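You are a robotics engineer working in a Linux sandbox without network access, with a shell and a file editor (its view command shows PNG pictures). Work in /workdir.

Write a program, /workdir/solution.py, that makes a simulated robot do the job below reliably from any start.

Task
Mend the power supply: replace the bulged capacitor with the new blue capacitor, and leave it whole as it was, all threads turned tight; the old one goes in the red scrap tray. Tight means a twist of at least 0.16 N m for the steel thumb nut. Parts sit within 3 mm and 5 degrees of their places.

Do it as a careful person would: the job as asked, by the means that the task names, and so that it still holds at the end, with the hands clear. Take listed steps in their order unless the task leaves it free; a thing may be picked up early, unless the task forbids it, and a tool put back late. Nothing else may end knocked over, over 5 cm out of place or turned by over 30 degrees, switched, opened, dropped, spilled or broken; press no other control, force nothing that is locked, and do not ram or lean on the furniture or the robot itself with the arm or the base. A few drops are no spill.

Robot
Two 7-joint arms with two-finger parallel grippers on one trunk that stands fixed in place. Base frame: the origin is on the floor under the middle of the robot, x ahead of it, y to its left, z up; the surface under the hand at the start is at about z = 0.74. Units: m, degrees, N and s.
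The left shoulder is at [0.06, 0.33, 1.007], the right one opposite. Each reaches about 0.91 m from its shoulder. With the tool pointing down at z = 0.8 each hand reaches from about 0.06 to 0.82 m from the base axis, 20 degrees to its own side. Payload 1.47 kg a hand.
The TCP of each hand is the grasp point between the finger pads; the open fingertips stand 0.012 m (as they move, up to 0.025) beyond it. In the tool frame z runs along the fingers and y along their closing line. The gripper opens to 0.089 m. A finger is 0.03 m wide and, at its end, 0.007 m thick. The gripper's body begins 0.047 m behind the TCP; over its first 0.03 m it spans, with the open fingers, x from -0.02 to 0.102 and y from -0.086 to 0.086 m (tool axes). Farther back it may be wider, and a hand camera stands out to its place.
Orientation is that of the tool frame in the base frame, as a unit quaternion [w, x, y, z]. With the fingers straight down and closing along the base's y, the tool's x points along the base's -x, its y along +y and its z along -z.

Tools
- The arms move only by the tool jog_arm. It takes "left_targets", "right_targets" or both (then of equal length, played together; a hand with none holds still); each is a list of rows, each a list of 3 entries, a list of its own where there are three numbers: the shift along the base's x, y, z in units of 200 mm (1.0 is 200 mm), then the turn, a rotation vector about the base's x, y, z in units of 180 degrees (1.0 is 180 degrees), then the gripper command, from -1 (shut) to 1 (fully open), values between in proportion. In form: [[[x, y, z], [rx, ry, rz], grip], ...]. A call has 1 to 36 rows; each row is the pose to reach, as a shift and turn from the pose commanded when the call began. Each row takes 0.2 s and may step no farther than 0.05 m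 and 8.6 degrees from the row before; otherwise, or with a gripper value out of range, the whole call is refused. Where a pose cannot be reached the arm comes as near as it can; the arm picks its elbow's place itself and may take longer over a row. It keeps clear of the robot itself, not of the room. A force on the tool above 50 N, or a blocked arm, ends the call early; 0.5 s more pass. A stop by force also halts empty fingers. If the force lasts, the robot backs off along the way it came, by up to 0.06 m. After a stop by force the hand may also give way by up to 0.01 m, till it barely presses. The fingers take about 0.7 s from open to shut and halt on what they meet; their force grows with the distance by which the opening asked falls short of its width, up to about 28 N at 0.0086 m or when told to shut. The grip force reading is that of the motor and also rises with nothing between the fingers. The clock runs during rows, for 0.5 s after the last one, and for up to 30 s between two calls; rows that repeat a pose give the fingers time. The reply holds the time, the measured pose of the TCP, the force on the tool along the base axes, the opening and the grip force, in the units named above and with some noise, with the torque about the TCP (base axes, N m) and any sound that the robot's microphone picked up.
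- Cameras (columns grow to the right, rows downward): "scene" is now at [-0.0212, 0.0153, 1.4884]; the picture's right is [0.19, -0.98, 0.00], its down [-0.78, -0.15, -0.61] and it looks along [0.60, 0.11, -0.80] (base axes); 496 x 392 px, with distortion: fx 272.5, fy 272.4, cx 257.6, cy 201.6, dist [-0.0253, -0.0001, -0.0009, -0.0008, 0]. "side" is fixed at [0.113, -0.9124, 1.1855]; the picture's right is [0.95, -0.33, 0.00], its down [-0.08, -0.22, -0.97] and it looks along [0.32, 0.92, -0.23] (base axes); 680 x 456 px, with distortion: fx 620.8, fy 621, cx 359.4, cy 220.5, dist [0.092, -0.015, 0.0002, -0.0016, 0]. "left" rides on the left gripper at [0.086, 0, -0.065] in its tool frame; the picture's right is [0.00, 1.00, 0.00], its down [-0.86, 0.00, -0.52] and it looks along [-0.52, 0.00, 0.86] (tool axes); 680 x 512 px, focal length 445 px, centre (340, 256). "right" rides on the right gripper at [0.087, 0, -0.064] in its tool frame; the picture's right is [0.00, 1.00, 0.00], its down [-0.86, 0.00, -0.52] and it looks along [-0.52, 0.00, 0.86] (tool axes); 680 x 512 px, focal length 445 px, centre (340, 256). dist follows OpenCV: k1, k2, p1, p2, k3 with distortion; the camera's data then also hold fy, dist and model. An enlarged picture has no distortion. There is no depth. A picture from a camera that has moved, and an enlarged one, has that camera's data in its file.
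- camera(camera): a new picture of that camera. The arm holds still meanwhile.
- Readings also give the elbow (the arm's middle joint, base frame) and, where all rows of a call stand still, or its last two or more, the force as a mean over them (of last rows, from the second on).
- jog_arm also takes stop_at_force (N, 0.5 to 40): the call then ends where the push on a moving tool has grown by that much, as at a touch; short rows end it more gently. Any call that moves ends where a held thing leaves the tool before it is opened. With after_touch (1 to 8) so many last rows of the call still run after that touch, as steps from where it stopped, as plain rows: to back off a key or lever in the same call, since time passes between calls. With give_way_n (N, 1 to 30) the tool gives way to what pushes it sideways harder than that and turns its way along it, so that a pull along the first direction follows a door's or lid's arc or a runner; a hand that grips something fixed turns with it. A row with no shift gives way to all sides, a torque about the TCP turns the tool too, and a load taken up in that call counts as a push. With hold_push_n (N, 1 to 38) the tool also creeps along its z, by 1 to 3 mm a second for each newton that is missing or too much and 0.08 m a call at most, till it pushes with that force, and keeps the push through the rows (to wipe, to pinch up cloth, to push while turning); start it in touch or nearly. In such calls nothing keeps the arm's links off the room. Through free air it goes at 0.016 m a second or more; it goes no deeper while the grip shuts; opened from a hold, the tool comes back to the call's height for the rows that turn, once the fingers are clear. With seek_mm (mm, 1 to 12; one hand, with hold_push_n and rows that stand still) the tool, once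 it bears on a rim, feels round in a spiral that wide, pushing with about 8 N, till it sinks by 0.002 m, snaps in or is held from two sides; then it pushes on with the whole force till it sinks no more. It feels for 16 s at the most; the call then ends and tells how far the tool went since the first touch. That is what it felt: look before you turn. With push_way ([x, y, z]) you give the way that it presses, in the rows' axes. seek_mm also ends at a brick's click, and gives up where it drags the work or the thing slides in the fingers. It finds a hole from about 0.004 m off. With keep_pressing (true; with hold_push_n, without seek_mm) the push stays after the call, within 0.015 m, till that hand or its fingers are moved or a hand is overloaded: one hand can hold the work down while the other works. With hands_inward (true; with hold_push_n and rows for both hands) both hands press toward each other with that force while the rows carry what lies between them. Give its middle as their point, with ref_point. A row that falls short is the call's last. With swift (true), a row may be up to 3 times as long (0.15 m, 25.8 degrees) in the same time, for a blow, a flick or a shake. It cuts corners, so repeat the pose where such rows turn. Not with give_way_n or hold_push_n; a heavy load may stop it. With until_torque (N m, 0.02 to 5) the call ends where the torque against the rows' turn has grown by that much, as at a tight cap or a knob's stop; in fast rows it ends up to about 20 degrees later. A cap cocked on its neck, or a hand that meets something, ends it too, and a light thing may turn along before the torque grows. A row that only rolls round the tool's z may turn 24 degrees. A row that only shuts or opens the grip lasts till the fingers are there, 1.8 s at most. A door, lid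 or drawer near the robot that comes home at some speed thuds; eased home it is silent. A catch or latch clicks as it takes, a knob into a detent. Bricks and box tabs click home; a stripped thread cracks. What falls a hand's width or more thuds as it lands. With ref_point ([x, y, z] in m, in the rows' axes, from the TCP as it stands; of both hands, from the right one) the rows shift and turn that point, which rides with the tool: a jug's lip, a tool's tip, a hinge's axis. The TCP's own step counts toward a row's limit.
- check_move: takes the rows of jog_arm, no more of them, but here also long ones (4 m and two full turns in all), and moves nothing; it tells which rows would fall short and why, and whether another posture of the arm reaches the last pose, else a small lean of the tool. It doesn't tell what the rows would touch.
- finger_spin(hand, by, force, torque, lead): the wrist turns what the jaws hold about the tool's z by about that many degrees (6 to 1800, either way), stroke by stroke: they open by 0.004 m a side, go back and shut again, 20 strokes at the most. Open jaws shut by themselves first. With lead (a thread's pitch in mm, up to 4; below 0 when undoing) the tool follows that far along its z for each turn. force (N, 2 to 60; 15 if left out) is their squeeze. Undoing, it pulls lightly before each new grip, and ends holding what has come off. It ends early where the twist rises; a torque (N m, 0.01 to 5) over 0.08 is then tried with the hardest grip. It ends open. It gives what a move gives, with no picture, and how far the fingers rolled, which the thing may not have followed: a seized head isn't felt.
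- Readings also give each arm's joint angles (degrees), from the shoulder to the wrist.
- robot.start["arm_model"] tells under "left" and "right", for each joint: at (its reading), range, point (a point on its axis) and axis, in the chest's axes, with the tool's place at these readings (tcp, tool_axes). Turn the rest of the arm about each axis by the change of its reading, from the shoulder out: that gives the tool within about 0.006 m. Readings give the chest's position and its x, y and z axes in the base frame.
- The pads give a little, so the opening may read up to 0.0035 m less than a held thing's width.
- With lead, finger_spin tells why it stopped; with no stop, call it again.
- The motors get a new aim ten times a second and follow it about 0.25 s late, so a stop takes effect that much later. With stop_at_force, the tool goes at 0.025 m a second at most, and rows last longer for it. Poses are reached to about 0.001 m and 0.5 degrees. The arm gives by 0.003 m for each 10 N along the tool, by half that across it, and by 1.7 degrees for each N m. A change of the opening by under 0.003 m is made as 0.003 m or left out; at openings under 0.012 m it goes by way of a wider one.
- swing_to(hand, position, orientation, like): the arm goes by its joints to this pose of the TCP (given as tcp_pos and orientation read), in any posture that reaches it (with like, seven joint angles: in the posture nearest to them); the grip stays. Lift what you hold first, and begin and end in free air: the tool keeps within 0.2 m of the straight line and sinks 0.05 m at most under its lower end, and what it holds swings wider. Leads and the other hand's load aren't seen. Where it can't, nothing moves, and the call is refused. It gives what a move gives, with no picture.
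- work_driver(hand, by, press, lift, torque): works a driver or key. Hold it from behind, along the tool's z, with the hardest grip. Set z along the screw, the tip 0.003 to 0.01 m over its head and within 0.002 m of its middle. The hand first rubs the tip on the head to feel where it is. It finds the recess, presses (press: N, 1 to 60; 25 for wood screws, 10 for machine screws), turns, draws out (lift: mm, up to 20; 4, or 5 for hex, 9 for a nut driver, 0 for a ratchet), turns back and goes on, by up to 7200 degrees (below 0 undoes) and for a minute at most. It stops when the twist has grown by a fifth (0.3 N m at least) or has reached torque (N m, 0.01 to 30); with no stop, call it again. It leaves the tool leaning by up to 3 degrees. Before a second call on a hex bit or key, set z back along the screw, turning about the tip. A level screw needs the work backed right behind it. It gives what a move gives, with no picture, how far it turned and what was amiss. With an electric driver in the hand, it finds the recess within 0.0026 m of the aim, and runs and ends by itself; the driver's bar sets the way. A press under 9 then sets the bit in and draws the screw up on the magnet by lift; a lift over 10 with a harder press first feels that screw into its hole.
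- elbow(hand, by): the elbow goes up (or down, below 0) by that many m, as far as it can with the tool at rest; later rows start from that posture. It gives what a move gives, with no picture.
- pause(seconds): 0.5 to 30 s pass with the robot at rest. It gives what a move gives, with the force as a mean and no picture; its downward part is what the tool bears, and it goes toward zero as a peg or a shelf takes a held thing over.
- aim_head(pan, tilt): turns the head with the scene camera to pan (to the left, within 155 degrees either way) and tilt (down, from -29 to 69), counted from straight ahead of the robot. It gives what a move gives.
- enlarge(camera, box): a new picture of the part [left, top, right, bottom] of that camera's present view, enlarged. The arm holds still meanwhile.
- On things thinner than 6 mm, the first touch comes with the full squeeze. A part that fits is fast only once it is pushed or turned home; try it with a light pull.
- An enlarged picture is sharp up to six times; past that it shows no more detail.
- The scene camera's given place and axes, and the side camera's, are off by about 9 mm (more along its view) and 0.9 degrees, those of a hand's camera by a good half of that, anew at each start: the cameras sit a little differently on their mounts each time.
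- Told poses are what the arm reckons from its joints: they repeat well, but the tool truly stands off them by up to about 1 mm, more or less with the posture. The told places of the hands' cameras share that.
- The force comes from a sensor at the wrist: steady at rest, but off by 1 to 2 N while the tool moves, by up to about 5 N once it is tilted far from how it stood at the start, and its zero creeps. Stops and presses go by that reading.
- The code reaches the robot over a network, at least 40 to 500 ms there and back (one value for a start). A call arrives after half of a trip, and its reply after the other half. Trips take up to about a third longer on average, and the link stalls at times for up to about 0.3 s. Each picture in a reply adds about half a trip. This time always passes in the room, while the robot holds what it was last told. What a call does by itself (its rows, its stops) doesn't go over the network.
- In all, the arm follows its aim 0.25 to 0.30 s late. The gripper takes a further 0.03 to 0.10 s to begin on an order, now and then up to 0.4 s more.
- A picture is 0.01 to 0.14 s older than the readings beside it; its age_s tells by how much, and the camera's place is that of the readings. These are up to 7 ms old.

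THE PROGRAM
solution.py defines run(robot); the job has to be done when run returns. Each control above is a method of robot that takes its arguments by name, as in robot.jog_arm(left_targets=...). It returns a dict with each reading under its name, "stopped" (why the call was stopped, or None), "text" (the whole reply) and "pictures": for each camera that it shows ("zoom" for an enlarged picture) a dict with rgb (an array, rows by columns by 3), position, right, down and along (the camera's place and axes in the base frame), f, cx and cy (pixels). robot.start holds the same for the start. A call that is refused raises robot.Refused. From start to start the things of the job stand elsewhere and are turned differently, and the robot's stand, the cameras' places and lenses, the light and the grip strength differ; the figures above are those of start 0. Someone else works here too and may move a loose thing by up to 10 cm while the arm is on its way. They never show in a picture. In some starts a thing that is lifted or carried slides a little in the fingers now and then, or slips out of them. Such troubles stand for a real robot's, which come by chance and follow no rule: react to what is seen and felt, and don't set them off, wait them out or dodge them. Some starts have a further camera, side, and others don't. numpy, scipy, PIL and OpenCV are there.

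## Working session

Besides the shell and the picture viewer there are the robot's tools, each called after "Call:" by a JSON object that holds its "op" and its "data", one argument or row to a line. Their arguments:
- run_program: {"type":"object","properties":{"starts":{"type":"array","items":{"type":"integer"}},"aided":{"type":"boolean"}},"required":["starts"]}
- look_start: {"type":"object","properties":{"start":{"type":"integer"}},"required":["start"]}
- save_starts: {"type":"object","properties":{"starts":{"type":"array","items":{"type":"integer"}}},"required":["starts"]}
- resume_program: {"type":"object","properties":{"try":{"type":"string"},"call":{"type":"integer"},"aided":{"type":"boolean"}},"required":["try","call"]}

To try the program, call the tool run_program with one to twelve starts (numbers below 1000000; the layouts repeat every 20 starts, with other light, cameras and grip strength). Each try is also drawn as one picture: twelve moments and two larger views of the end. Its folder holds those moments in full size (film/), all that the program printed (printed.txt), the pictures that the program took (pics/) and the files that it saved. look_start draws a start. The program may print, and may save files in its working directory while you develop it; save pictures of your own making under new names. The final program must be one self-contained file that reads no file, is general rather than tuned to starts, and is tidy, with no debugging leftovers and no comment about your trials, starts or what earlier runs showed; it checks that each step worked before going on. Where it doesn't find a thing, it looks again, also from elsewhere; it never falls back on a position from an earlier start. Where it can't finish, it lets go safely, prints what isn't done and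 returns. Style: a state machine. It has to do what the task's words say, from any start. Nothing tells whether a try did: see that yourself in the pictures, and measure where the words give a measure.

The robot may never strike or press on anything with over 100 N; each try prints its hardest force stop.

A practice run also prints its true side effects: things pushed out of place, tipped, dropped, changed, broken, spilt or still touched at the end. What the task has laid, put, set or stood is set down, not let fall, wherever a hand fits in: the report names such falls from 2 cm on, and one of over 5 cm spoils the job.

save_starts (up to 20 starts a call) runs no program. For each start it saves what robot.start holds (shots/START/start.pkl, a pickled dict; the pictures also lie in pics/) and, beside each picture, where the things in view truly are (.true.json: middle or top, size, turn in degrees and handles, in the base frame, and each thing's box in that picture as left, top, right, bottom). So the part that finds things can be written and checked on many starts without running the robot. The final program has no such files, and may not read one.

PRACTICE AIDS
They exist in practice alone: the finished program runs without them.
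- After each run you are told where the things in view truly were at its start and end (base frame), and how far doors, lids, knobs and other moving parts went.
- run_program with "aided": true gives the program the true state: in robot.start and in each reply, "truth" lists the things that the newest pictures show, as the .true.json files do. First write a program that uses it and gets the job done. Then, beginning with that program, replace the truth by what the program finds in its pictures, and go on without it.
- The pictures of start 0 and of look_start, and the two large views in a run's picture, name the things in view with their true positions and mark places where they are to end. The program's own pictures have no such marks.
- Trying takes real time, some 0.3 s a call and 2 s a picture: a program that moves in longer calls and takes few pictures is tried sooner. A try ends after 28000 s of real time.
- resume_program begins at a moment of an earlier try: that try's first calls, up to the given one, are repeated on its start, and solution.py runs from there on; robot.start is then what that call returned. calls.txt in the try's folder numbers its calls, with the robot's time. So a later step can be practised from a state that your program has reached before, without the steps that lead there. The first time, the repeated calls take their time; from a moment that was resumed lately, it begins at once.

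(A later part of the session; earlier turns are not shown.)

```bash
cd /workdir && cat src/50_parts.py
```

```text
# ---------------------------------------------------------------- the parts and the room for them

@dataclass(frozen=True)
class Grip:
    """A way to take a part: the tool's yaw against the part's, its pitch, its slide toward the camera's side,
    the play of the open jaws, how much deeper than usual the fingers go, and by how much the part is then righted."""
    yaw: float
    pitch: float = 0.0
    slide: float = 0.0
    play: float = 0.007
    deeper: float = 0.0
    righting: int = 0


@dataclass(eq=False)
class Part:
    """A thing of the job. Its frame lies in the middle of its top.

    home is its pose in the supply's frame, pose where it lies loose, spot where it is to be set down. While it is
    lost it has no pose: last is where it went missing, and refuted holds the poses where it turned out not to be.
    hemmed_in_by holds the neighbours that had to give way to it since it was last taken.
    """
    name: str
    shape: Shape
    depth: float = 0.0
    home: Pose = None
    pose: Pose = None
    spot: Pose = None
    fitted: bool = False
    lying_shape: Shape = None
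    arm: Arm = None
    pitch: float = 0.0
    twist: float = 0.0
    last: Pose = None
    refuted: tuple = ()
    hemmed_in_by: tuple = ()
    in_the_way: bool = False

    @property
    def corners(self):
        points = np.vstack(self.shape.solids)
        return points.min(axis=0), points.max(axis=0)

    @property
    def height(self):
        return self.shape.height

    @property
    def half_width(self):
        return self.corners[1][1]

    @property
    def points(self):
        low, high = self.corners
        return lattice(*(np.linspace(a, b, 2 + int((b - a) / step)) for a, b, step in zip(low, high, (0.025, 0.03, 0.07))))

    def box(self, pose):
        """The level box around it in a pose."""
        frame = Pose.level(pose.pos, pose.yaw)
        points = frame.inner(pose.outer(np.vstack(self.shape.solids)))
        return box_between(frame, points.min(axis=0), points.max(axis=0))

    def surroundings(self, pose, margin):
        frame, half = self.box(pose)
        return frame, half + [margin, margin, 0.1]

    def boxes(self, pose):
        """The room that it takes up: the tray is hollow."""
        if self.shape is not TRAY:
            return [self.box(pose)]
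        low, high = self.corners
        inner_low, inner_high = low + [0.008, 0.008, TRAY_FLOOR_Z - BENCH_Z], high - 0.008
        return [*(box_between(pose, low, np.where(axis, inner_low, high)) for axis in np.eye(3)),
                *(box_between(pose, np.where(axis, inner_high, low), high) for axis in np.eye(3)[:2])]

    def floor(self, pose):
        frame, half = self.box(pose)
        return frame.pos[2] - half[2]

    def middle(self, pose):
        return pose.outer([0, 0, -self.height / 2])

    def hidden(self, pose, clutter, eye):
        """The share of it that other things hide from an eye."""
        return 1 - clutter.shows(pose.outer(self.shape.solids[0][::1 + len(self.shape.solids[0]) // 10]), eye).mean()

    def lose(self, pose):
        self.fitted, self.pose, self.last, self.twist = False, None, pose, 0.0
        self.shape = COVER if self.toppled else self.shape

    @property
    def toppled(self):
        """Whether it is the cover with another face up. Its shape and frame then go by that face."""
        return self.shape in (COVER_ON_SIDE, COVER_UPTURNED)

    @property
    def tilts(self):
        """The angles at which its axis can come to rest."""
        if self.shape is NUT:
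            return UPRIGHT, LYING, UPTURNED, *LEANING
        return (UPRIGHT, LYING) if self.lying_shape else (UPRIGHT,)

    def tilt(self, pose):
        """The nearest of these angles to a pose."""
        return min(self.tilts, key=lambda tilt: abs(tilt - math.degrees(math.atan2(math.hypot(*pose.axes[:2, 2]), pose.axes[2, 2]))))

    def lies(self, pose):
        """Whether it is a round thing that does not stand on an end."""
        return UPRIGHT < self.tilt(pose) < UPTURNED

    def askew(self, pose):
        """Whether it is a plate that does not lie flat on the bench."""
        return self.shape in PLATES and not pose.near(self.resting(pose.pos, pose.yaw), 0.001, 1)

    @property
    def astray(self):
        """Whether it is loose and not known to rest on the bare bench."""
        return not self.fitted and (self.pose is None or self.askew(self.pose) or self.floor(self.pose) > BENCH_Z + 0.002)

    def resting(self, place, yaw=0.0, tilt=UPRIGHT, floor=BENCH_Z):
        """Its pose when it rests on a level."""
        pose = Pose(at_height(place, 0.0), turn(UP * yaw) @ turn([tilt, 0, 0]))
        return pose.at(floor - self.floor(pose))

    def width(self, pose, grip):
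        """Its size along the closing line of the jaws."""
        if self.lies(pose):
            return self.height if grip.yaw % 180 == 0 else 2 * self.half_width
        roll = math.asin(abs(pose.axes[2, 1]))
        return 2 * self.half_width * math.cos(roll) + self.height * math.sin(roll)

    def tool_pose(self, pose, grip):
        """The tool's pose for a grip: its axis runs through the part, its fingers end at the part's depth."""
        width, axes = self.width(pose, grip), tool_axes(pose.yaw + grip.yaw, grip.pitch)
        if self.tilt(pose) != UPRIGHT:
            point = pose.outer([0, 0, (-self.height if width == self.height else self.shape.solids[0][:, 2].min()) / 2])
            point, below = point - heading(pose.yaw + grip.yaw) * grip.slide, point[2] - self.floor(pose) - 0.0006
        else:
            point = pose.outer(-heading(grip.yaw) * grip.slide - UP * self.depth / 2)
            below = np.abs(pose.axes[2]) @ [0, self.half_width, self.depth / 2] + grip.deeper
        slant = math.radians(abs(grip.pitch))
        return Pose(point - axes[:, 2] * (tip_length(width) - (below - 0.015 * math.sin(slant)) / math.cos(slant)), axes)


def on_bench(tool):
    """The tool's pose, raised as far as it takes to keep the fingertips out of the bench."""
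    return tool.moved(UP * max(0.0, BENCH_Z - 0.001 - tool.outer(hand_points(0.04))[:, 2].min()))


def box_between(frame, low, high):
    """A box as the frame in its middle and its half sizes."""
    return frame @ Pose.level(np.add(low, high) / 2), np.subtract(high, low) / 2


class Clutter:
    """Level boxes to keep clear of."""

    def __init__(self, boxes):
        self.boxes = boxes

    def gaps(self, points):
        """The distance from each point to the nearest box; below zero inside one."""
        least = np.inf
        for frame, half in self.boxes:
            outside = np.abs(frame.inner(points)) - half
            least = np.minimum(least, np.linalg.norm(np.maximum(outside, 0), axis=-1) + np.minimum(outside.max(axis=-1), 0))
        return least

    def gap(self, points):
        return float(self.gaps(points).min())

    def floors(self, points):
        """The height of the topmost surface under each point."""
        return np.max([np.where((np.abs(frame.inner(points)) < half)[..., :2].all(axis=-1), frame.pos[2] + half[2], BENCH_Z)
                       for frame, half in self.boxes], axis=0)

    def headroom(self, points):
        """How far each set of points has to rise to pass over the bench and the boxes."""
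        floors = np.max([np.where(np.linalg.norm(np.maximum(np.abs(frame.inner(points)) - half, 0)[..., :2], axis=-1) < 0.015,
                                  frame.pos[2] + half[2], BENCH_Z) for frame, half in self.boxes], axis=0)
        return (floors + 0.017 - points[..., 2]).max(axis=-1)

    def above(self, z):
        return Clutter([(frame, half) for frame, half in self.boxes if frame.pos[2] + half[2] > z])

    def shows(self, points, eye):
        """Whether no box stands between each point and the eye."""
        rays = (eye - points) / (eye - points)[:, 2:]
        return self.gaps(points + np.arange(0, 0.1, 0.008)[:, None, None] * rays).min(axis=0) > -0.005


class Bench:
    """What is known of the bench: the supply's frame (x along its studs, y to its back), the parts, the edges."""
    CHASSIS = (((-0.135, -0.041, 0), (0.135, 0.13, DECK_Z)),
               ((-0.117, 0.06, 0), (-0.033, 0.122, BENCH_Z + 0.12)), ((0.052, 0.066, 0), (0.108, 0.12, BENCH_Z + 0.11)),
               ((-0.091, -0.009, 0), (-0.073, 0.009, STUD_TIP_Z)), ((0.073, -0.009, 0), (0.091, 0.009, STUD_TIP_Z)))
    BEHIND_SUPPLY = (((-0.25, 0.17, 0), (0.3, 0.5, BENCH_Z + 0.1)), ((-0.25, 0.21, 0), (0.3, 0.5, BENCH_Z + 0.27)))

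    def __init__(self, arms):
        self.arms = arms
        self.supply = self.front = self.left = None
        self.blocked, self.misses = [], []
        self.sockets = [Pose.level([index * SOCKET_PITCH, 0, CAP_TOP_Z], -90) for index in (-1, 0, 1)]
        self.nuts = [Part(f"{side} thumb nut", NUT, 0.012, Pose.level([sign * STUD_SPAN / 2, 0, NUT_TOP_Z]), fitted=True,
                          lying_shape=LYING_NUT) for side, sign in (("left", -1), ("right", 1))]
        self.plates = [Part(name, shape, depth, Pose.level([0, 0, CAP_TOP_Z + rise]), fitted=True)
                       for name, shape, depth, rise in (("cover", COVER, 0.022, 0.013), ("insulating strip", STRIP, 0.0036, 0.01),
                                                        ("clamp bar", BAR, 0.0055, 0.006))]
        self.old = Part("bulged capacitor", OLD_CAP, 0.025, self.sockets[1], fitted=True, lying_shape=LYING_OLD_CAP)
        self.new = Part("new capacitor", NEW_CAP, 0.025, self.sockets[1], lying_shape=LYING_NEW_CAP)
        self.tray, self.block = Part("scrap tray", TRAY), Part("block", BLOCK)
        self.parts = [*self.nuts, *self.plates, self.old, self.new, self.tray, self.block]

    def clutter(self, *ignored, booked=()):
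        boxes = [box_between(self.supply, low, high) for low, high in self.CHASSIS + self.BEHIND_SUPPLY]
        boxes += [self.new.box(self.supply @ socket) for socket in self.sockets if not socket.near(self.new.home, 0.01, 180)]
        for part in self.parts:
            if part not in ignored and (part.fitted or part.pose):
                boxes += part.boxes(self.supply @ part.home if part.fitted else part.pose)
        return Clutter(boxes + list(booked))

    def home(self, part, arm=None):
        return (arm or part.arm).supply @ part.home

    # ---- grips

    def sweep(self, nut):
        """Half of the angle through which one stroke turns the nut."""
        return 55 if nut.pitch else 130

    def home_strain(self, part, grip):
        """How awkward it is for the part's arm to work on it in the supply with this grip."""
        home = self.home(part)
        if part.shape is NUT:
            middle = part.arm.easy_yaw(home.pos)
            return max(part.arm.strain(part.tool_pose(Pose.level(home.pos, middle + side * self.sweep(part)), Grip(0, part.pitch)), 0.03)
                       for side in (-1, 1))
        return part.arm.strain(part.tool_pose(home, grip), 0.035 + part.height)

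    def home_grips(self, part):
        """The grips that suit the part's place in the supply, each with its cost."""
        if part.shape is NUT:
            strain = self.home_strain(part, None)
            return [(strain, Grip(yaw, part.pitch)) for yaw in range(0, 360, 20)]
        if part.lying_shape:
            grips = [(abs(skew) / 20, Grip(yaw + skew, part.pitch)) for yaw in (90, -90) for skew in (0, 12, -12, 24, -24)]
        else:
            grips = [(0.0, Grip(yaw, slide=0.012)) for yaw in (0, 180)]
        return [(cost + self.home_strain(part, grip), grip) for cost, grip in grips]

    def assign(self, part):
        """Choose the arm that works on the part in the supply, and how far its hand has to lean to get there."""
        options = []
        for part.arm, part.pitch in itertools.product(self.arms, (0,) if part in self.plates else (0, 14, 20, 26)):
            cost = min(cost for cost, _ in self.home_grips(part)) + part.pitch / 12
            options.append((cost + 0.2 * flat_distance(self.home(part).pos, part.arm.shoulder), part.arm, part.pitch))
        cost, part.arm, part.pitch = min(options, key=lambda option: option[0])
        if cost == math.inf:
            raise Trouble(f"the place of the {part.name} is out of reach")

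    def in_tray(self, part):
        tray = self.tray
        return bool(part.pose and tray.pose) and all(abs(tray.pose.inner(part.middle(part.pose))[:2]) < tray.corners[1][:2])

    def useful_grips(self, part, pose):
        """The arms and grips with which the part's next step can be done straight away, each with its cost."""
        if part is self.old:
            return self.any_grips(part, pose)
        if part.toppled:
            return [(abs(slide) * 20, arm, Grip(yaw, slide=slide, deeper=-0.01))
                    for arm, yaw, slide in itertools.product(self.arms, (0, 180), (0, 0.015, -0.015))]
        tilt = part.tilt(pose)
        if tilt == UPTURNED:
            grips = [Grip(yaw, 55, 0.015, righting=90) for yaw in range(0, 360, 15)]
        elif tilt in LEANING:
            grips = [Grip(-90, pitch, righting=45) for pitch in (20, 35)]
        else:
            grips = [Grip(-90, 55, 0.006, righting=90) if part.shape is NUT else Grip(-90, 45, righting=90)]
        if tilt != UPRIGHT:
            return [(0.0, arm, grip) for arm in self.arms for grip in grips]
        return [(cost, part.arm, grip) for cost, grip in self.home_grips(part) if cost < math.inf]

    def any_grips(self, part, pose):
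        """The arms and grips that will do to move the part to a better place, each with its cost."""
        if part in self.plates:
            grips = itertools.product((0, 180), (0, 20), np.linspace(-0.08, 0.08, 17))
        elif part.lies(pose):
            grips = itertools.product((0, 90, 180, -90), (0, 20, -20), (0, 0.007, -0.007))
        else:
            grips = itertools.product(range(0, 360, 20), (0, 20), (0,))
        return [(abs(pitch) / 40 + abs(slide) * 10 + (slide / 0.06) ** 4 + (play < 0.005), arm, Grip(yaw, pitch, slide, play))
                for (yaw, pitch, slide), play, arm in itertools.product(grips, (0.007, 0.0035), self.arms)]

    def hand_gap(self, clutter, tool, opening):
        return min(clutter.gap(tool.outer(hand_points(opening))), tool.outer(HAND_BODY)[:, 2].min() - BENCH_Z)

    def best_grip(self, part, pose, options, clutter, least_gap=0.004):
        """The cheapest of the options that the arm can reach with room for the hand, as (arm, grip), or None."""
        best = math.inf, None
        for cost, arm, grip in options:
            tool = part.tool_pose(pose, grip)
            misses = sum(tool.near(miss, 0.005, 8) for miss in self.misses)
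            cost += arm.strain(tool, HOVER) + 0.3 * flat_distance(tool.pos, arm.shoulder) + 2 * misses
            if cost < best[0] and misses < 2:
                cost += arm.way_to(tool)
                width = part.width(pose, grip)
                opening = width + 2 * grip.play
                around = clutter.above(tool.outer(hand_points(opening))[:, 2].min() + 0.003)
                gap = self.hand_gap(around, tool, opening)
                cost += max(0.0, 0.014 - gap) * 150 + 4 * math.exp(-max(gap, -0.01) / 0.0025)
                if gap >= least_gap and cost < best[0] and around.gap(tool.outer(pinch_points(width, opening))) > -0.0015:
                    cost += 2 * part.hidden(pose, clutter, tool.outer(HAND_CAMERA) + UP * HOVER)
                    best = (cost, (arm, grip)) if cost < best[0] else best
        return best[1]

    def can_take(self, part, *ignored, least_gap):
        return bool(self.best_grip(part, part.pose, self.any_grips(part, part.pose), self.clutter(part, *ignored), least_gap))

    def hindrance(self, part):
        """The loose neighbour to take away so that a hand can get at the part or drag it out; None if that is no help."""
        place = Clutter([part.box(part.pose)])
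        gaps = {other: place.gap(other.pose.outer(other.points)) for other in (*self.nuts, self.new, self.old, *self.plates)
                if other not in (part, *part.hemmed_in_by) and other.pose
                and not (other.fitted or other.hemmed_in_by or self.in_tray(other))}
        near = [other for other in sorted(gaps, key=gaps.get) if gaps[other] < 0.12 and self.can_take(other, least_gap=-0.003)]
        freeing = next((other for other in near if self.can_take(part, other, least_gap=0.001)), None)
        if freeing or self.best_drag(part):
            return freeing
        return next(itertools.chain((other for other in near if self.best_drag(part, other)),
                                    (other for other in near if gaps[other] < ELBOW_ROOM)), None)

    def best_drag(self, part, *ignored):
        """How to slide a hemmed-in part to where a hand can get at it: (arm, tool pose on its top, shift), or None."""
        pose, clutter = part.pose, self.clutter(part, *ignored)
        around, middle = clutter.above(part.floor(pose) + 0.003), part.middle(pose)
        if part.shape in PLATES:
            tops = pose.outer(lattice((0, 0.03, -0.03, 0.06, -0.06), (0, 0.008, -0.008), (0,)))
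        else:
            tops = [pose.pos if part.tilt(pose) == UPRIGHT else at_height(middle, 2 * middle[2] - part.floor(pose))]
        tools = [Pose(top + UP * tip_length(0.0), tool_axes(pose.yaw + yaw)) for top in tops for yaw in (0, 90, 180, 270)]
        tightest = min(self.margins(pose.outer(part.points), around), 0.002) - 0.002
        for distance, angle in itertools.product((0.02, 0.035, 0.05, 0.07, 0.1, 0.14), range(0, 360, 30)):
            way = np.outer(np.linspace(0, distance, 6), heading(pose.yaw + angle))
            if (self.margins(pose.outer(part.points) + way[:, None], around).min() < tightest
                    or clutter.floors(middle + way[-1]) < clutter.floors(middle) - 0.03
                    or not self.best_grip(part, pose.moved(way[-1]), self.any_grips(part, pose), clutter, 0.006)):
                continue
            for tool, arm in itertools.product(tools, self.arms):
                if all(arm.strain(step, HOVER) < 2 and self.hand_gap(clutter, step, 0.0) > 0.002 for step in map(tool.moved, way)):
                    return arm, tool, way[-1]
        return None

    # ---- places to put things

    def inland(self, points):
        """How far inside the bench's edges the points lie."""
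        return (self.supply.inner(points)[..., :2] + [self.left, self.front]).min(axis=-1)

    def margins(self, points, clutter):
        """For each set of points, the room between it and other things or the bench's edge."""
        return np.minimum(clutter.gaps(points), self.inland(points) - 0.005).min(axis=-1)

    def spot_cost(self, part, arm, hold, spot, clutter, room, limit=math.inf):
        """How awkward it is to set the part down there and take it up again; hold is the tool in the part's frame."""
        tool = on_bench(spot @ hold)
        cost = arm.strain(tool, HOVER) + (1.5 * arm.way_to(tool) if arm.loaded else 0.0)
        if cost >= limit:
            return math.inf
        gap = self.hand_gap(clutter, tool, (arm.load_width or 2 * part.half_width) + 0.014)
        cost += max(0.0, 0.016 - gap) * 100
        fits = gap > room - 0.004 and cost < limit and (
            part.askew(spot) or self.best_grip(part, spot, self.useful_grips(part, spot), clutter, room - 0.002))
        return cost if fits else math.inf

    def free_spot(self, part, arm, hold, clutter, tilt=UPRIGHT, pull=None, room=0.009):
        """The best pose on the bench with so much room around, or None: near the supply, or packed toward pull."""
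        places = self.supply.outer(lattice(np.arange(-self.left, 0.6, 0.0125), np.arange(-self.front, 0.16, 0.0125), (0,)))
        takers = [arm] if tilt or part is self.old else [arm, part.arm]
        stretch = np.max([np.linalg.norm((places - taker.shoulder)[:, :2], axis=1) for taker in takers], axis=0)
        places, stretch = places[stretch < 0.72], stretch[stretch < 0.72]
        ample = 0.05 if part is self.new else 0.03
        roll_off = np.maximum(0.12 - self.inland(places), 0) * (5 if part in self.plates else 25)
        options = []
        for yaw in self.supply.yaw + np.arange(0, 180, 15):
            points = places[:, None] + part.resting(np.zeros(3), yaw, tilt).outer(part.points)
            gaps = self.margins(points, clutter)
            if pull is None:
                costs = (1.5 * np.maximum(ample - gaps, 0) / ample + 2 * np.linalg.norm(places - self.supply.pos, axis=1)
                         + 4 * np.maximum(stretch - 0.58, 0) + roll_off)
            else:
                costs = -40 * (points @ pull).min(axis=1)
            options += [(cost, place, yaw) for cost, place in zip(costs[gaps > room], places[gaps > room])]
        least, best = math.inf, None
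        for cost, place, yaw in sorted(options, key=lambda option: option[0]):
            if cost >= least - 0.1:
                break
            for flip in (0, 180):
                spot = part.resting(place, yaw + flip, tilt)
                if tilt and self.margins(spot.outer(part.points), clutter) < room:
                    continue
                total = cost + self.spot_cost(part, arm, hold, spot, clutter, room, least - 0.1 - cost)
                if total < least:
                    least, best = total, spot
        return best

    def home_grip(self, part):
        return min(self.home_grips(part), key=lambda option: option[0])[1]

    def lifting_grip(self, plate):
        """On the studs there is room to grip a thin plate deep; for the bar it lies between the capacitors."""
        grip = self.home_grip(plate)
        return Grip(grip.yaw, slide=0.021 if plate.shape is BAR else grip.slide, deeper=0.008 * (plate.shape is not COVER))

    def book_spots(self):
        """Plan where the plates will lie while they are off."""
        for pull in [None, *(heading(self.supply.yaw + angle) for angle in (0, 180, 90, -90, 45, -45, 135, -135))]:
            booked = []
            for plate in self.plates:
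                home = self.home(plate)
                hold = home.inverse() @ plate.tool_pose(home, self.lifting_grip(plate))
                plate.spot = self.free_spot(plate, plate.arm, hold, self.clutter(self.new, booked=booked), pull=pull)
                booked += [plate.box(plate.spot)] if plate.spot else []
            if len(booked) == len(self.plates):
                return

    def parking_spot(self, part, arm, hold, tilt):
        """Where to set the part down: its booked spot if that is still free, else one that spares the other bookings."""
        def spared(margin):
            """The places that were found blocked, and the room around parts that are hemmed in or went missing."""
            others = [other for other in self.parts if other is not part and not other.fitted]
            return (self.blocked + [other.surroundings(other.last, 2 * margin) for other in others if other.last and not other.pose]
                    + [other.surroundings(other.pose, margin) for other in others if other.hemmed_in_by and other.pose])

        clutter = self.clutter(part, booked=spared(ELBOW_ROOM))
        own = part.spot if part.spot and part.tilt(part.spot) == tilt else None
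        if (own and self.margins(own.outer(part.points), clutter) > 0.004
                and self.spot_cost(part, arm, hold, own, clutter, 0.007) < math.inf):
            return own
        waiting = [plate for plate in self.plates if plate.spot and plate is not part and tilt == UPRIGHT]
        plates = [plate.box(plate.spot) for plate in waiting]
        fingers = [(plate.spot, np.array([0.025, plate.half_width + 0.035, 0.06])) for plate in waiting]
        for booked, room, share in ((plates + fingers, 0.009, 1), (plates, 0.009, 0.8), (plates, 0.006, 0.6),
                                    ([], 0.009, 0.4), ([], 0.005, 0.2), ([], 0.005, 0)):
            spot = self.free_spot(part, arm, hold, self.clutter(part, booked=booked + spared(share * ELBOW_ROOM)), tilt, room=room)
            if spot:
                return spot
        return own
```

```bash
cd /workdir && sed -n 1,420p src/60_job.py
```

```text
# ---------------------------------------------------------------- the job

class State(Enum):
    SURVEY = auto()
    CALIBRATE = auto()
    PLAN = auto()
    SEARCH = auto()
    REVIEW = auto()
    FETCH = auto()
    MAKE_ROOM = auto()
    DRAG_OUT = auto()
    PARK = auto()
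    TIP_OVER = auto()
    UNDO_NUT = auto()
    LIFT_OFF = auto()
    FIND_OLD = auto()
    UNPLUG = auto()
    SCRAP_OLD = auto()
    CHECK_TRAY = auto()
    PLUG_IN = auto()
    PUT_ON = auto()
    START_NUT = auto()
    TIGHTEN = auto()
    INSPECT = auto()
    RECOVER = auto()
    GIVE_UP = auto()
    DONE = auto()


class Repair:
    """The state machine. Each state is a method of the same name that returns the next state or raises Trouble."""
    MOST_SEARCHES, MOST_TROUBLES, MOST_VISITS = 3, 6, 14

    def __init__(self, robot):
        self.link = Link(robot)
        self.arms = [Arm(self.link, side) for side in ("left", "right")]
        self.bench = Bench(self.arms)
        self.part = self.grip = self.hold = self.bump = None
        self.scrapped = False
        self.troubles, self.visits = Counter(), Counter()

    def run(self, state=State.SURVEY):
        while state is not State.DONE:
            step = state, self.part
            self.visits[step] += 1
            if self.visits[step] > self.MOST_VISITS and state not in (State.PLAN, State.GIVE_UP):
                state = State.GIVE_UP
            try:
                state = getattr(self, state.name.lower())()
            except Trouble as trouble:
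                print(f"{state.name.lower()}: {trouble}")
                self.troubles[step] += 1
                most = self.MOST_SEARCHES if state is State.SEARCH else self.MOST_TROUBLES
                state = State.RECOVER if self.troubles[step] < most else State.GIVE_UP

    # ---- moving about

    def use(self, arm):
        """Hand the work to an arm; the other one goes out of the way."""
        if arm is not self.arm:
            self.rest()
            self.arm = arm

    def rest(self):
        self.travel(self.arm.rest_pose)

    def travel(self, goal, opening=None):
        """Go to a pose in free air. If the hand meets something on the way, bump says where it was heading."""
        arm = self.arm
        arm.opening = arm.opening if opening is None else opening
        earlier_bump, self.bump = self.bump, goal
        for last_try in (False, True):
            arm.follow(self.low_way(goal) if self.hold else self.high_way(goal), swift=not self.hold)
            arm.raise_elbow()
            if last_try or not arm.twisted or self.hold and arm.pose.near(goal, 0.008, 5):
                break
            arm.untwist()
        if not arm.pose.near(goal, 0.008, 5):
            raise Trouble(f"the {arm.side} arm fell short of its goal")
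        self.bump = earlier_bump

    def high_way(self, goal):
        """The empty hand goes up, over everything and down."""
        arm, start = self.arm, self.arm.aim
        points = hand_points(max(arm.opening, arm.width))
        sweep = np.array([pose.at(0.0).outer(points) for pose in [start, *arm.route(start, goal, step=0.015, swing=6)]])
        height = np.clip(self.bench.clutter().headroom(sweep).max(), BENCH_Z + 0.09, BENCH_Z + 0.37)
        ends = [pose if height < pose.pos[2] + 0.002 else arm.drawn_in(pose.at(height)) for pose in (start, goal)]
        return line(start, ends[0].pos, 0.03) + arm.route(*ends, swing=16) + line(ends[1], goal.pos, 0.025)

    def low_way(self, goal):
        """A load stays as low as things allow, also if it droops, so that it cannot fall far; it is turned where it is lowest."""
        arm, start, clutter = self.arm, self.arm.aim, self.bench.clutter(self.part)
        tip, droops = UP * tip_length(arm.width), (0, 30, 60) if abs(self.grip.slide) > 0.035 else (0,)
        points = np.vstack([hand_points(arm.width), *((self.hold.inner(self.part.points) - tip)
                                                      @ turn([0, -droop * np.sign(self.grip.slide), 0]) + tip for droop in droops)])
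        turns, ways = [start, *arm.route(start, goal, swing=1)], []
        for first, last in ((0, 1), (0, 0.5), (0.5, 1)):
            chain = [Pose(at_height(start.pos + (goal.pos - start.pos) * t, 0.0),
                          turns[round(np.interp(t, (first, last), (0, len(turns) - 1)))].axes) for t in np.linspace(0, 1, 100)]
            needs = ndimage.maximum_filter1d(clutter.headroom(np.array([pose.outer(points) for pose in chain])), 3)
            needs = np.array([start.pos[2], *np.ceil(needs.clip(max=BENCH_Z + 0.37) / 0.008) * 0.008, goal.pos[2]])
            heights = np.minimum(np.maximum.accumulate(needs), np.maximum.accumulate(needs[::-1])[::-1])[1:-1]
            ways.append(pace([start, *(pose.at(height) for pose, height in zip(chain, heights)), goal], 0.03, 8))
        way = min(ways, key=lambda way: sum(pose.pos[2] - min(start.pos[2], goal.pos[2]) + 0.02 + 9 * (abs(arm.wrist_angle(pose)) > 160)
                                            for pose in way))
        return [arm.drawn_in(pose) for pose in way[:-1]] + way[-1:]

    def look_at(self, point, height, afresh=False):
        """Take a hand camera's picture of a point from above; afresh asks for another side than the present one."""
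        clutter, views = self.bench.clutter(), []
        for arm, wrist in itertools.product(self.arms, range(-135, 136, 15)):
            yaw = arm.easy_yaw(point) + wrist
            wanted = Pose(at_height(point, height) + (0.06 - 0.4 * (height - point[2])) * heading(yaw), tool_axes(yaw))
            pose = arm.drawn_in(wanted)
            cost = (min(arm.strain(pose), 9) / 3 + arm.way_to(pose) + 20 * flat_distance(pose.pos, wanted.pos)
                    + 300 * max(0.0, 0.015 - clutter.gap(pose.outer(hand_points(JAW_OPEN))))
                    + 3 * (afresh and abs(wrap(yaw - split_axes(self.arm.pose.axes)[0])) < 80))
            views.append((cost, arm, pose))
        _, arm, pose = min(views, key=lambda view: view[0])
        self.use(arm)
        self.travel(pose, JAW_OPEN)
        return arm.look()

    def look_round(self, place, afresh=False):
        """Two wide pictures of a place from different sides. Each arm has its own small error, which is taken out."""
        pictures = []
        for other_side in (afresh, True):
            pictures.append(self.look_at(at_height(place, BENCH_Z + 0.03), BENCH_Z + 0.27, other_side))
            pictures[-1].eye += self.bench.supply.pos - self.arm.supply.pos
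        return pictures

    # ---- seeing

    def sightings(self, picture, part, around, radius, swing=180, floor=BENCH_Z):
        """For each way of resting on a level, that of around first, the best sighting of a part within radius of there."""
        others = self.bench.clutter(part)

        def possible(places):
            if floor > BENCH_Z + 0.01:
                return abs(others.floors(places) - floor) < 0.003
            if part.shape.size < 0.06:
                return others.shows(places, picture.eye) & (others.gaps(places - UP * 0.006) > -0.003)
            return others.gaps(places - UP * 0.002) > -0.015

        for tilt in sorted(part.tilts, key=lambda tilt: tilt != part.tilt(around)):
            tumbled = tilt != part.tilt(around)
            sighting = picture.find(part.lying_shape if tilt % 180 else part.shape, part.resting(around.pos, around.yaw, tilt, floor),
                                    radius + part.height * tumbled, 180 if tumbled else swing,
                                    possible if radius > 0.03 or tumbled else None)
            beneath, ray = others.floors(part.middle(sighting.pose)) - floor, picture.eye - sighting.pose.pos
            raised = 0.002 < beneath < 0.008 and part is not self.bench.tray
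            yield picture.fit(sighting.shape, sighting.pose.moved(ray * beneath / ray[2])) if raised else sighting

    def sight(self, picture, part, around, radius, swing=180, floor=BENCH_Z):
        """The best sighting of a loose part near a pose. A nut looks much the same either way up, so it gets no benefit of doubt."""
        sightings, doubt = self.sightings(picture, part, around, radius, swing, floor), 0.08 * (part.shape is not NUT)
        first = next(sightings)
        if radius < 0.03 and first.merit + 2 * doubt > 0.88:
            return first
        return max([first, *sightings], key=lambda sighting: sighting.merit + doubt * (sighting is first))

    def locate(self, picture, part, radius=0.13):
        """Look for a loose part where it was, then on the bench around there. Tells whether it was found."""
        picture.screen = self.bench.clutter(part)
        if part.hidden(part.pose, picture.screen, picture.eye) > 0.7:
            return True
        if part.askew(part.pose):
            sighting = picture.find(part.shape, part.pose, 0.012)
            found = sighting.merit > 0.4
        else:
            sighting = self.sight(picture, part, part.pose, 0.02, 12, part.floor(part.pose))
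            if sighting.merit < 0.66:
                sighting = max(sighting, self.sight(picture, part, part.pose, radius), key=lambda seen: seen.merit)
            found = sighting.sure or sighting.merit > 0.45 and sighting.pose.near(part.pose, 0.004, 3)
        if found:
            part.pose = sighting.pose
        else:
            part.refuted += (part.pose,)
            part.lose(part.pose)
        return found

    def keep_track(self, picture, radius):
        """Follow up the other loose things in a picture, as far as it shows them well."""
        for other in self.bench.parts:
            if other is self.part or other.astray and other is not self.bench.old or other.fitted or other.pose is None:
                continue
            pixel = picture.project(other.pose.pos)
            if all(-60 < pixel) and all(pixel < np.add(picture.rgb.shape[1::-1], 60)):
                picture.screen = self.bench.clutter(other)
                sighting = next(self.sightings(picture, other, other.pose, 0.015, 8, other.floor(other.pose)))
                if sighting.merit < 0.55 and radius:
                    sighting = self.sight(picture, other, other.pose, radius)
                other.pose = sighting.pose if sighting.merit > 0.7 and sighting.seen > 0.5 else other.pose
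        picture.screen = None

    def facing_stripe(self, picture, cap):
        """An upright capacitor's pose with x toward its stripe; where its top glares, from another side."""
        for further in range(4):
            pose = stripe_pose(picture, cap)
            if pose:
                return pose
            picture = self.look_at(cap.pos, cap.pos[2] + 0.065 + 0.012 * further, afresh=True)
        raise Trouble("the capacitor's stripe does not show")

    def candidates(self, pictures, part, around):
        """How a lost part may lie in two pictures, on the bench or on other things, as (merit, shape, pose)."""
        others = self.bench.clutter(part)
        for picture in pictures:
            picture.screen = others
        if part.shape in PLATES:
            return [(sighting.merit, sighting.shape, sighting.pose) for sighting in fallen_plate(pictures, part.shape, around)]
        tops = [(frame, math.hypot(*half[:2]) + 0.02, frame.pos[2] + half[2]) for frame, half in others.above(BENCH_Z + 0.012).boxes
                if part is not self.bench.tray and 0.02 < min(half[:2]) < 0.1 and flat_distance(frame.pos, around.pos) < 0.17
                and self.bench.supply.inner(frame.pos)[1] < 0.06]
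        found = []
        for (picture, other), (frame, radius, floor) in itertools.product((pictures, pictures[::-1]), [(around, 0.17, BENCH_Z), *tops]):
            for sighting in self.sightings(picture, part, frame, radius, floor=floor):
                if sighting.sure:
                    second = other.find(sighting.shape, sighting.pose, 0.008, 6)
                    found.append((sighting.merit + (second.support - 0.66) * second.seen, sighting.pose))
        return [(merit, part.shape, pose) for merit, pose in found if merit > part.shape.least_merit + 0.05]

    def measure_hold(self):
        """See how the part sits in the fingers."""
        part, picture, tool = self.part, self.arm.look(at_load=True), self.arm.pose
        guess = tool @ self.hold.inverse()
        if part.shape in PLATES:
            hole = min(stud_places(guess, guess.pos[2]), key=lambda place: flat_distance(place, picture.eye))
            mark = picture.find(HOLE, Pose.level(hole), 0.012, free_height=True)
            if not mark.sure:
                raise Trouble(f"the hole of the {part.name} does not show in the fingers")
            sighting = picture.fit(part.shape, guess.moved(at_height(mark.pose.pos - hole, 0.0)))
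        else:
            sighting = picture.find(part.shape, guess, 0.012)
        tilts = [tool.axes[:, 1]] * (part.shape in PLATES)
        slid = picture.fit(part.shape, sighting.pose, (14, 8, 5, 3, 2), free_height=True, tilts=tilts)
        if slid.support > sighting.support and not slid.pose.near(sighting.pose, 0.002, 3):
            sighting = slid
        if sighting.support < 0.4:
            raise Trouble(f"the {part.name} does not sit well in the fingers")
        pose = part is self.bench.new and cross_pose(picture, sighting.pose) or sighting.pose
        self.hold = pose.inverse() @ tool

    # ---- taking and leaving

    def close_on(self, pose, grip, by_touch=False):
        """Lower the open jaws round the part from above its pose, and shut them. A fallen plate is gripped deep."""
        arm, part = self.arm, self.part
        tool, width, askew = part.tool_pose(pose, grip), part.width(pose, grip), not part.fitted and part.askew(pose)
        growth = (tip_length(width) - tip_length(arm.opening)) * -tool.axes[2, 2] + 0.0005
        shortfall = 0.004 + abs(pose.axes[2, 1]) * 0.01 if askew else np.clip(0.4 * part.depth, 0.002, 0.009) + max(grip.deeper, 0)
        self.bench.misses.append(tool)
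        met = arm.feel(tool.moved(-UP * (0.009 if askew else (growth + 0.004) * by_touch)), gentle=0.016 if askew else 0.008)
        if met < (by_touch and not askew) or arm.pose.pos[2] > tool.pos[2] + shortfall:
            self.bump = pose
            raise Trouble(f"the fingers did not get down round the {part.name}")
        if met:
            arm.rise(growth)
        full_width = 2 * part.half_width
        arm.squeeze(*((min(part.height, full_width), math.hypot(part.height, full_width)) if askew else (width, width)))
        self.bench.misses.pop()
        self.take_over(pose, grip)

    def take_over(self, pose, grip):
        """Note that the jaws hold the part, which they have centred; a plate that they hold flat they have levelled."""
        arm, part, tool = self.arm, self.part, self.arm.pose
        part.fitted, part.spot, part.refuted = False, part.spot if part.fitted or part.astray else pose, ()
        if part.tilt(pose) == UPTURNED:
            pose = pose.moved(rotation=UP * (grip.yaw + 90))
        if part.tilt(pose) == UPRIGHT:
            roll = math.degrees(math.asin(pose.axes[2, 1]))
            held = math.copysign(min(math.degrees(math.acos(min((arm.width + 0.002) / 2 / part.half_width, 1))), 35), roll)
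            pose = pose.moved(-tool.axes[:, 1] * tool.inner(pose.pos)[1], pose.axes[:, 0] * (held * (part.shape in PLATES) - roll))
        self.grip, self.hold, arm.load_width = grip, pose.inverse() @ tool, arm.width

    def let_go(self):
        """Open the jaws gently and draw the hand back along its fingers."""
        arm = self.arm
        width, self.hold = arm.width, None
        arm.jaws(width + 0.0055)
        arm.jaws(min(width + 0.014, JAW_OPEN))
        back = line(arm.aim, arm.aim.outer([0, 0, -0.032]), 0.011)
        arm.follow(back + line(back[-1], back[-1].pos + UP * (HOVER - 0.032), 0.02))

    def set_down(self, spot):
        """Carry the part to a pose and leave it there once it touches."""
        arm, tool = self.arm, on_bench(spot @ self.hold)
        doubt = 0.02 if self.part.pose and self.part.askew(self.part.pose) else 0.0
        again = 0.008 * bool(self.bench.blocked)
        leeway = (0.02 if self.part.shape in PLATES else min(self.part.depth - 0.003, 0.013)) + doubt + again
        self.bench.blocked.append(self.part.box(spot))
        self.travel(tool.moved(UP * (0.025 + doubt)))
        met = arm.feel(tool.moved(-UP * (0.008 + doubt / 2 + again)), gentle=0.022 + 1.5 * doubt + again)
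        if not met or arm.pose.pos[2] > tool.pos[2] + leeway:
            self.bump = spot
            raise Trouble(f"the {self.part.name} did not come to rest where it should")
        self.bench.blocked.pop()
        self.part.pose = spot
        self.let_go()

    def is_fast(self, free, lead_in=()):
        """After the poses of lead_in, pull lightly at what the jaws hold. If it is loose, it ends 10 mm higher."""
        arm = self.arm
        path = [arm.aim, *lead_in]
        arm.follow(path + [path[-1].moved(UP * 0.002)] * 3)
        return free - arm.support > 1.8 or arm.feel(arm.aim.moved(UP * 0.008), force=4)

    def unload(self, free):
        """Rise until the tool bears no more than it did in free air."""
        for _ in range(5):
            if self.arm.support - free < 1:
                break
            self.arm.rise(0.0003 * (self.arm.support - free))

    # ---- states: getting to know the bench

    def survey(self):
        for self.arm in self.arms:
            self.arm.opening = JAW_OPEN
            self.arm.follow(self.arm.route(self.arm.aim, self.arm.rest_pose, swing=16), swift=True)
            self.arm.raise_elbow()
        bench, cover = self.bench, self.bench.plates[0]
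        for pan in (None, 0, 35, -35):
            if pan is not None:
                self.link.call("aim_head", pan=pan, tilt=50)
            scene = Picture(self.link.call("camera", camera="scene")["pictures"]["scene"])
            sighting = scene.find(COVER, cover.home.moved([0.5, 0, 0]), 0.4, 180, reaches=(4, 2, 1.5))
            if sighting.sure:
                break
        else:
            raise Trouble("the supply does not show")
        facing_away = sighting.pose.axes[:, 1] @ sighting.pose.pos < 0
        bench.supply = Pose.level(at_height(sighting.pose.pos, 0.0), sighting.pose.yaw + 180 * facing_away)
        bench.front = bench_edge(scene, bench.supply, -bench.supply.axes[:, 1], (-0.1, 0.4))
        bench.left = bench_edge(scene, bench.supply, -bench.supply.axes[:, 0], (-0.15, 0.2))
        middle = bench.supply @ Pose.level([0.05, -0.08, BENCH_Z])
        pixels = scene.project(middle.outer(oblong(0.5, 0.44))).clip(0, np.array(scene.rgb.shape[1::-1]) - 1)
        box = [int(value) for value in (*pixels.min(axis=0), *pixels.max(axis=0))]
        close = Picture(self.link.call("enlarge", camera="scene", box=box)["pictures"]["zoom"])
        for part in (bench.tray, bench.block, bench.new):
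            sighting = self.sight(close, part, middle, 0.3)
            part.pose = sighting.pose if sighting.sure else None
        return State.CALIBRATE

    def calibrate(self):
        bench = self.bench
        for arm in self.arms[::-1]:
            if arm.supply:
                continue
            self.use(arm)
            near, far = sorted(stud_places(bench.supply, NUT_TOP_Z), key=lambda place: flat_distance(place, arm.shoulder))
            along = min((bench.supply.yaw, bench.supply.yaw + 180), key=lambda yaw: abs(wrap(yaw - arm.easy_yaw(near))))
            self.travel(arm.drawn_in(Pose((near + far) / 2 + UP * 0.115 - 0.025 * heading(along), tool_axes(along))), JAW_OPEN)
            pictures = [arm.look()]
            cover = pictures[0].find(COVER, bench.supply @ bench.plates[0].home, 0.06, 8, reaches=(24, 12, 6, 4), free_height=True)
            if cover.merit < 0.3:
                raise Trouble(f"the cover does not show to the {arm.side} hand")
            rough = cover.pose.at(0.0)
            near = min(stud_places(rough, NUT_TOP_Z), key=lambda place: flat_distance(place, near))
            order = 1 if arm.wrist_angle(arm.pose) < 0 else -1
            for wrist, offset in ((-120, (0, 0, 0.035)), (-60, (0.06, 0.025, 0.04)), (0, (0, 0, 0.035)),
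                                  (60, (0.06, -0.025, 0.04)), (120, (0, 0, 0.035))):
                axes = tool_axes(arm.easy_yaw(near) + order * wrist)
                self.travel(arm.drawn_in(Pose(near - axes @ offset, axes)))
                pictures.append(arm.look())
            arm.mount, arm.supply = adjust_mount(pictures, rough)
            for part in (bench.tray, bench.block, bench.new):
                part.pose = part.pose and arm.supply @ bench.supply.inverse() @ part.pose
            bench.supply = arm.supply
        for part in (*bench.nuts, *bench.plates, bench.new):
            bench.assign(part)
        bench.book_spots()
        return State.PLAN

    def plan(self):
        """Choose the next part and what to do with it."""
        bench = self.bench
        if bench.supply is None:
            return State.SURVEY
        if bench.new.arm is None:
            return State.CALIBRATE
        strays = ([part for part in bench.parts if part.in_the_way]
                  or [part for part in (*bench.plates, *bench.nuts, bench.new)
                      if part.toppled or part.astray and not (part.shape is NUT and self.troubles[State.SEARCH, part])])
        if bench.tray.pose is None:
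            steps = [(bench.tray, True, State.SEARCH)]
        elif self.bump:
            steps = [(None, True, State.REVIEW)]
        elif strays:
            steps = [(min(strays, key=lambda part: self.troubles[State.SEARCH, part] + self.troubles[State.FETCH, part]), True, State.FETCH)]
        elif not bench.new.fitted:
            steps = [(bench.new, bench.new.lies(bench.new.pose), State.FETCH),
                     *((nut, nut.fitted, State.UNDO_NUT) for nut in bench.nuts),
                     *((plate, plate.fitted, State.LIFT_OFF) for plate in bench.plates),
                     (bench.old, bench.old.fitted, State.FIND_OLD),
                     (bench.old, not self.scrapped, State.FETCH),
                     (bench.new, True, State.FETCH)]
        else:
            steps = [*((plate, not plate.fitted, State.FETCH) for plate in bench.plates[::-1]),
                     *(step for nut in sorted(bench.nuts[::-1], key=lambda nut: self.troubles[State.SEARCH, nut])
                       for step in ((nut, not nut.fitted, State.FETCH), (nut, nut.twist < SURELY_TIGHT, State.TIGHTEN))),
                     (bench.old, not self.scrapped, State.FETCH),
                     (None, True, State.INSPECT)]
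        self.part, _, state = next(step for step in steps if step[1])
        return state

    def search(self):
        """Look for a lost part: on the studs if it was lost there, then from above in widening circles."""
        part, bench = self.part, self.bench
        last = part.last or bench.supply @ Pose.level([0.05, -0.12, BENCH_Z])
        if part in bench.nuts + bench.plates and flat_distance(last.pos, bench.home(part).pos) < 0.02:
            part.fitted = (self.nut_on_stud() if part.shape is NUT else self.plate_on_studs()) is not None
            if part.fitted:
                return State.PLAN
        rings = [last.pos + radius * heading(angle) for radius, step in ((0.02, 360), (0.18, 60), (0.36, 40))
                 for angle in range(0, 360, step)]
```

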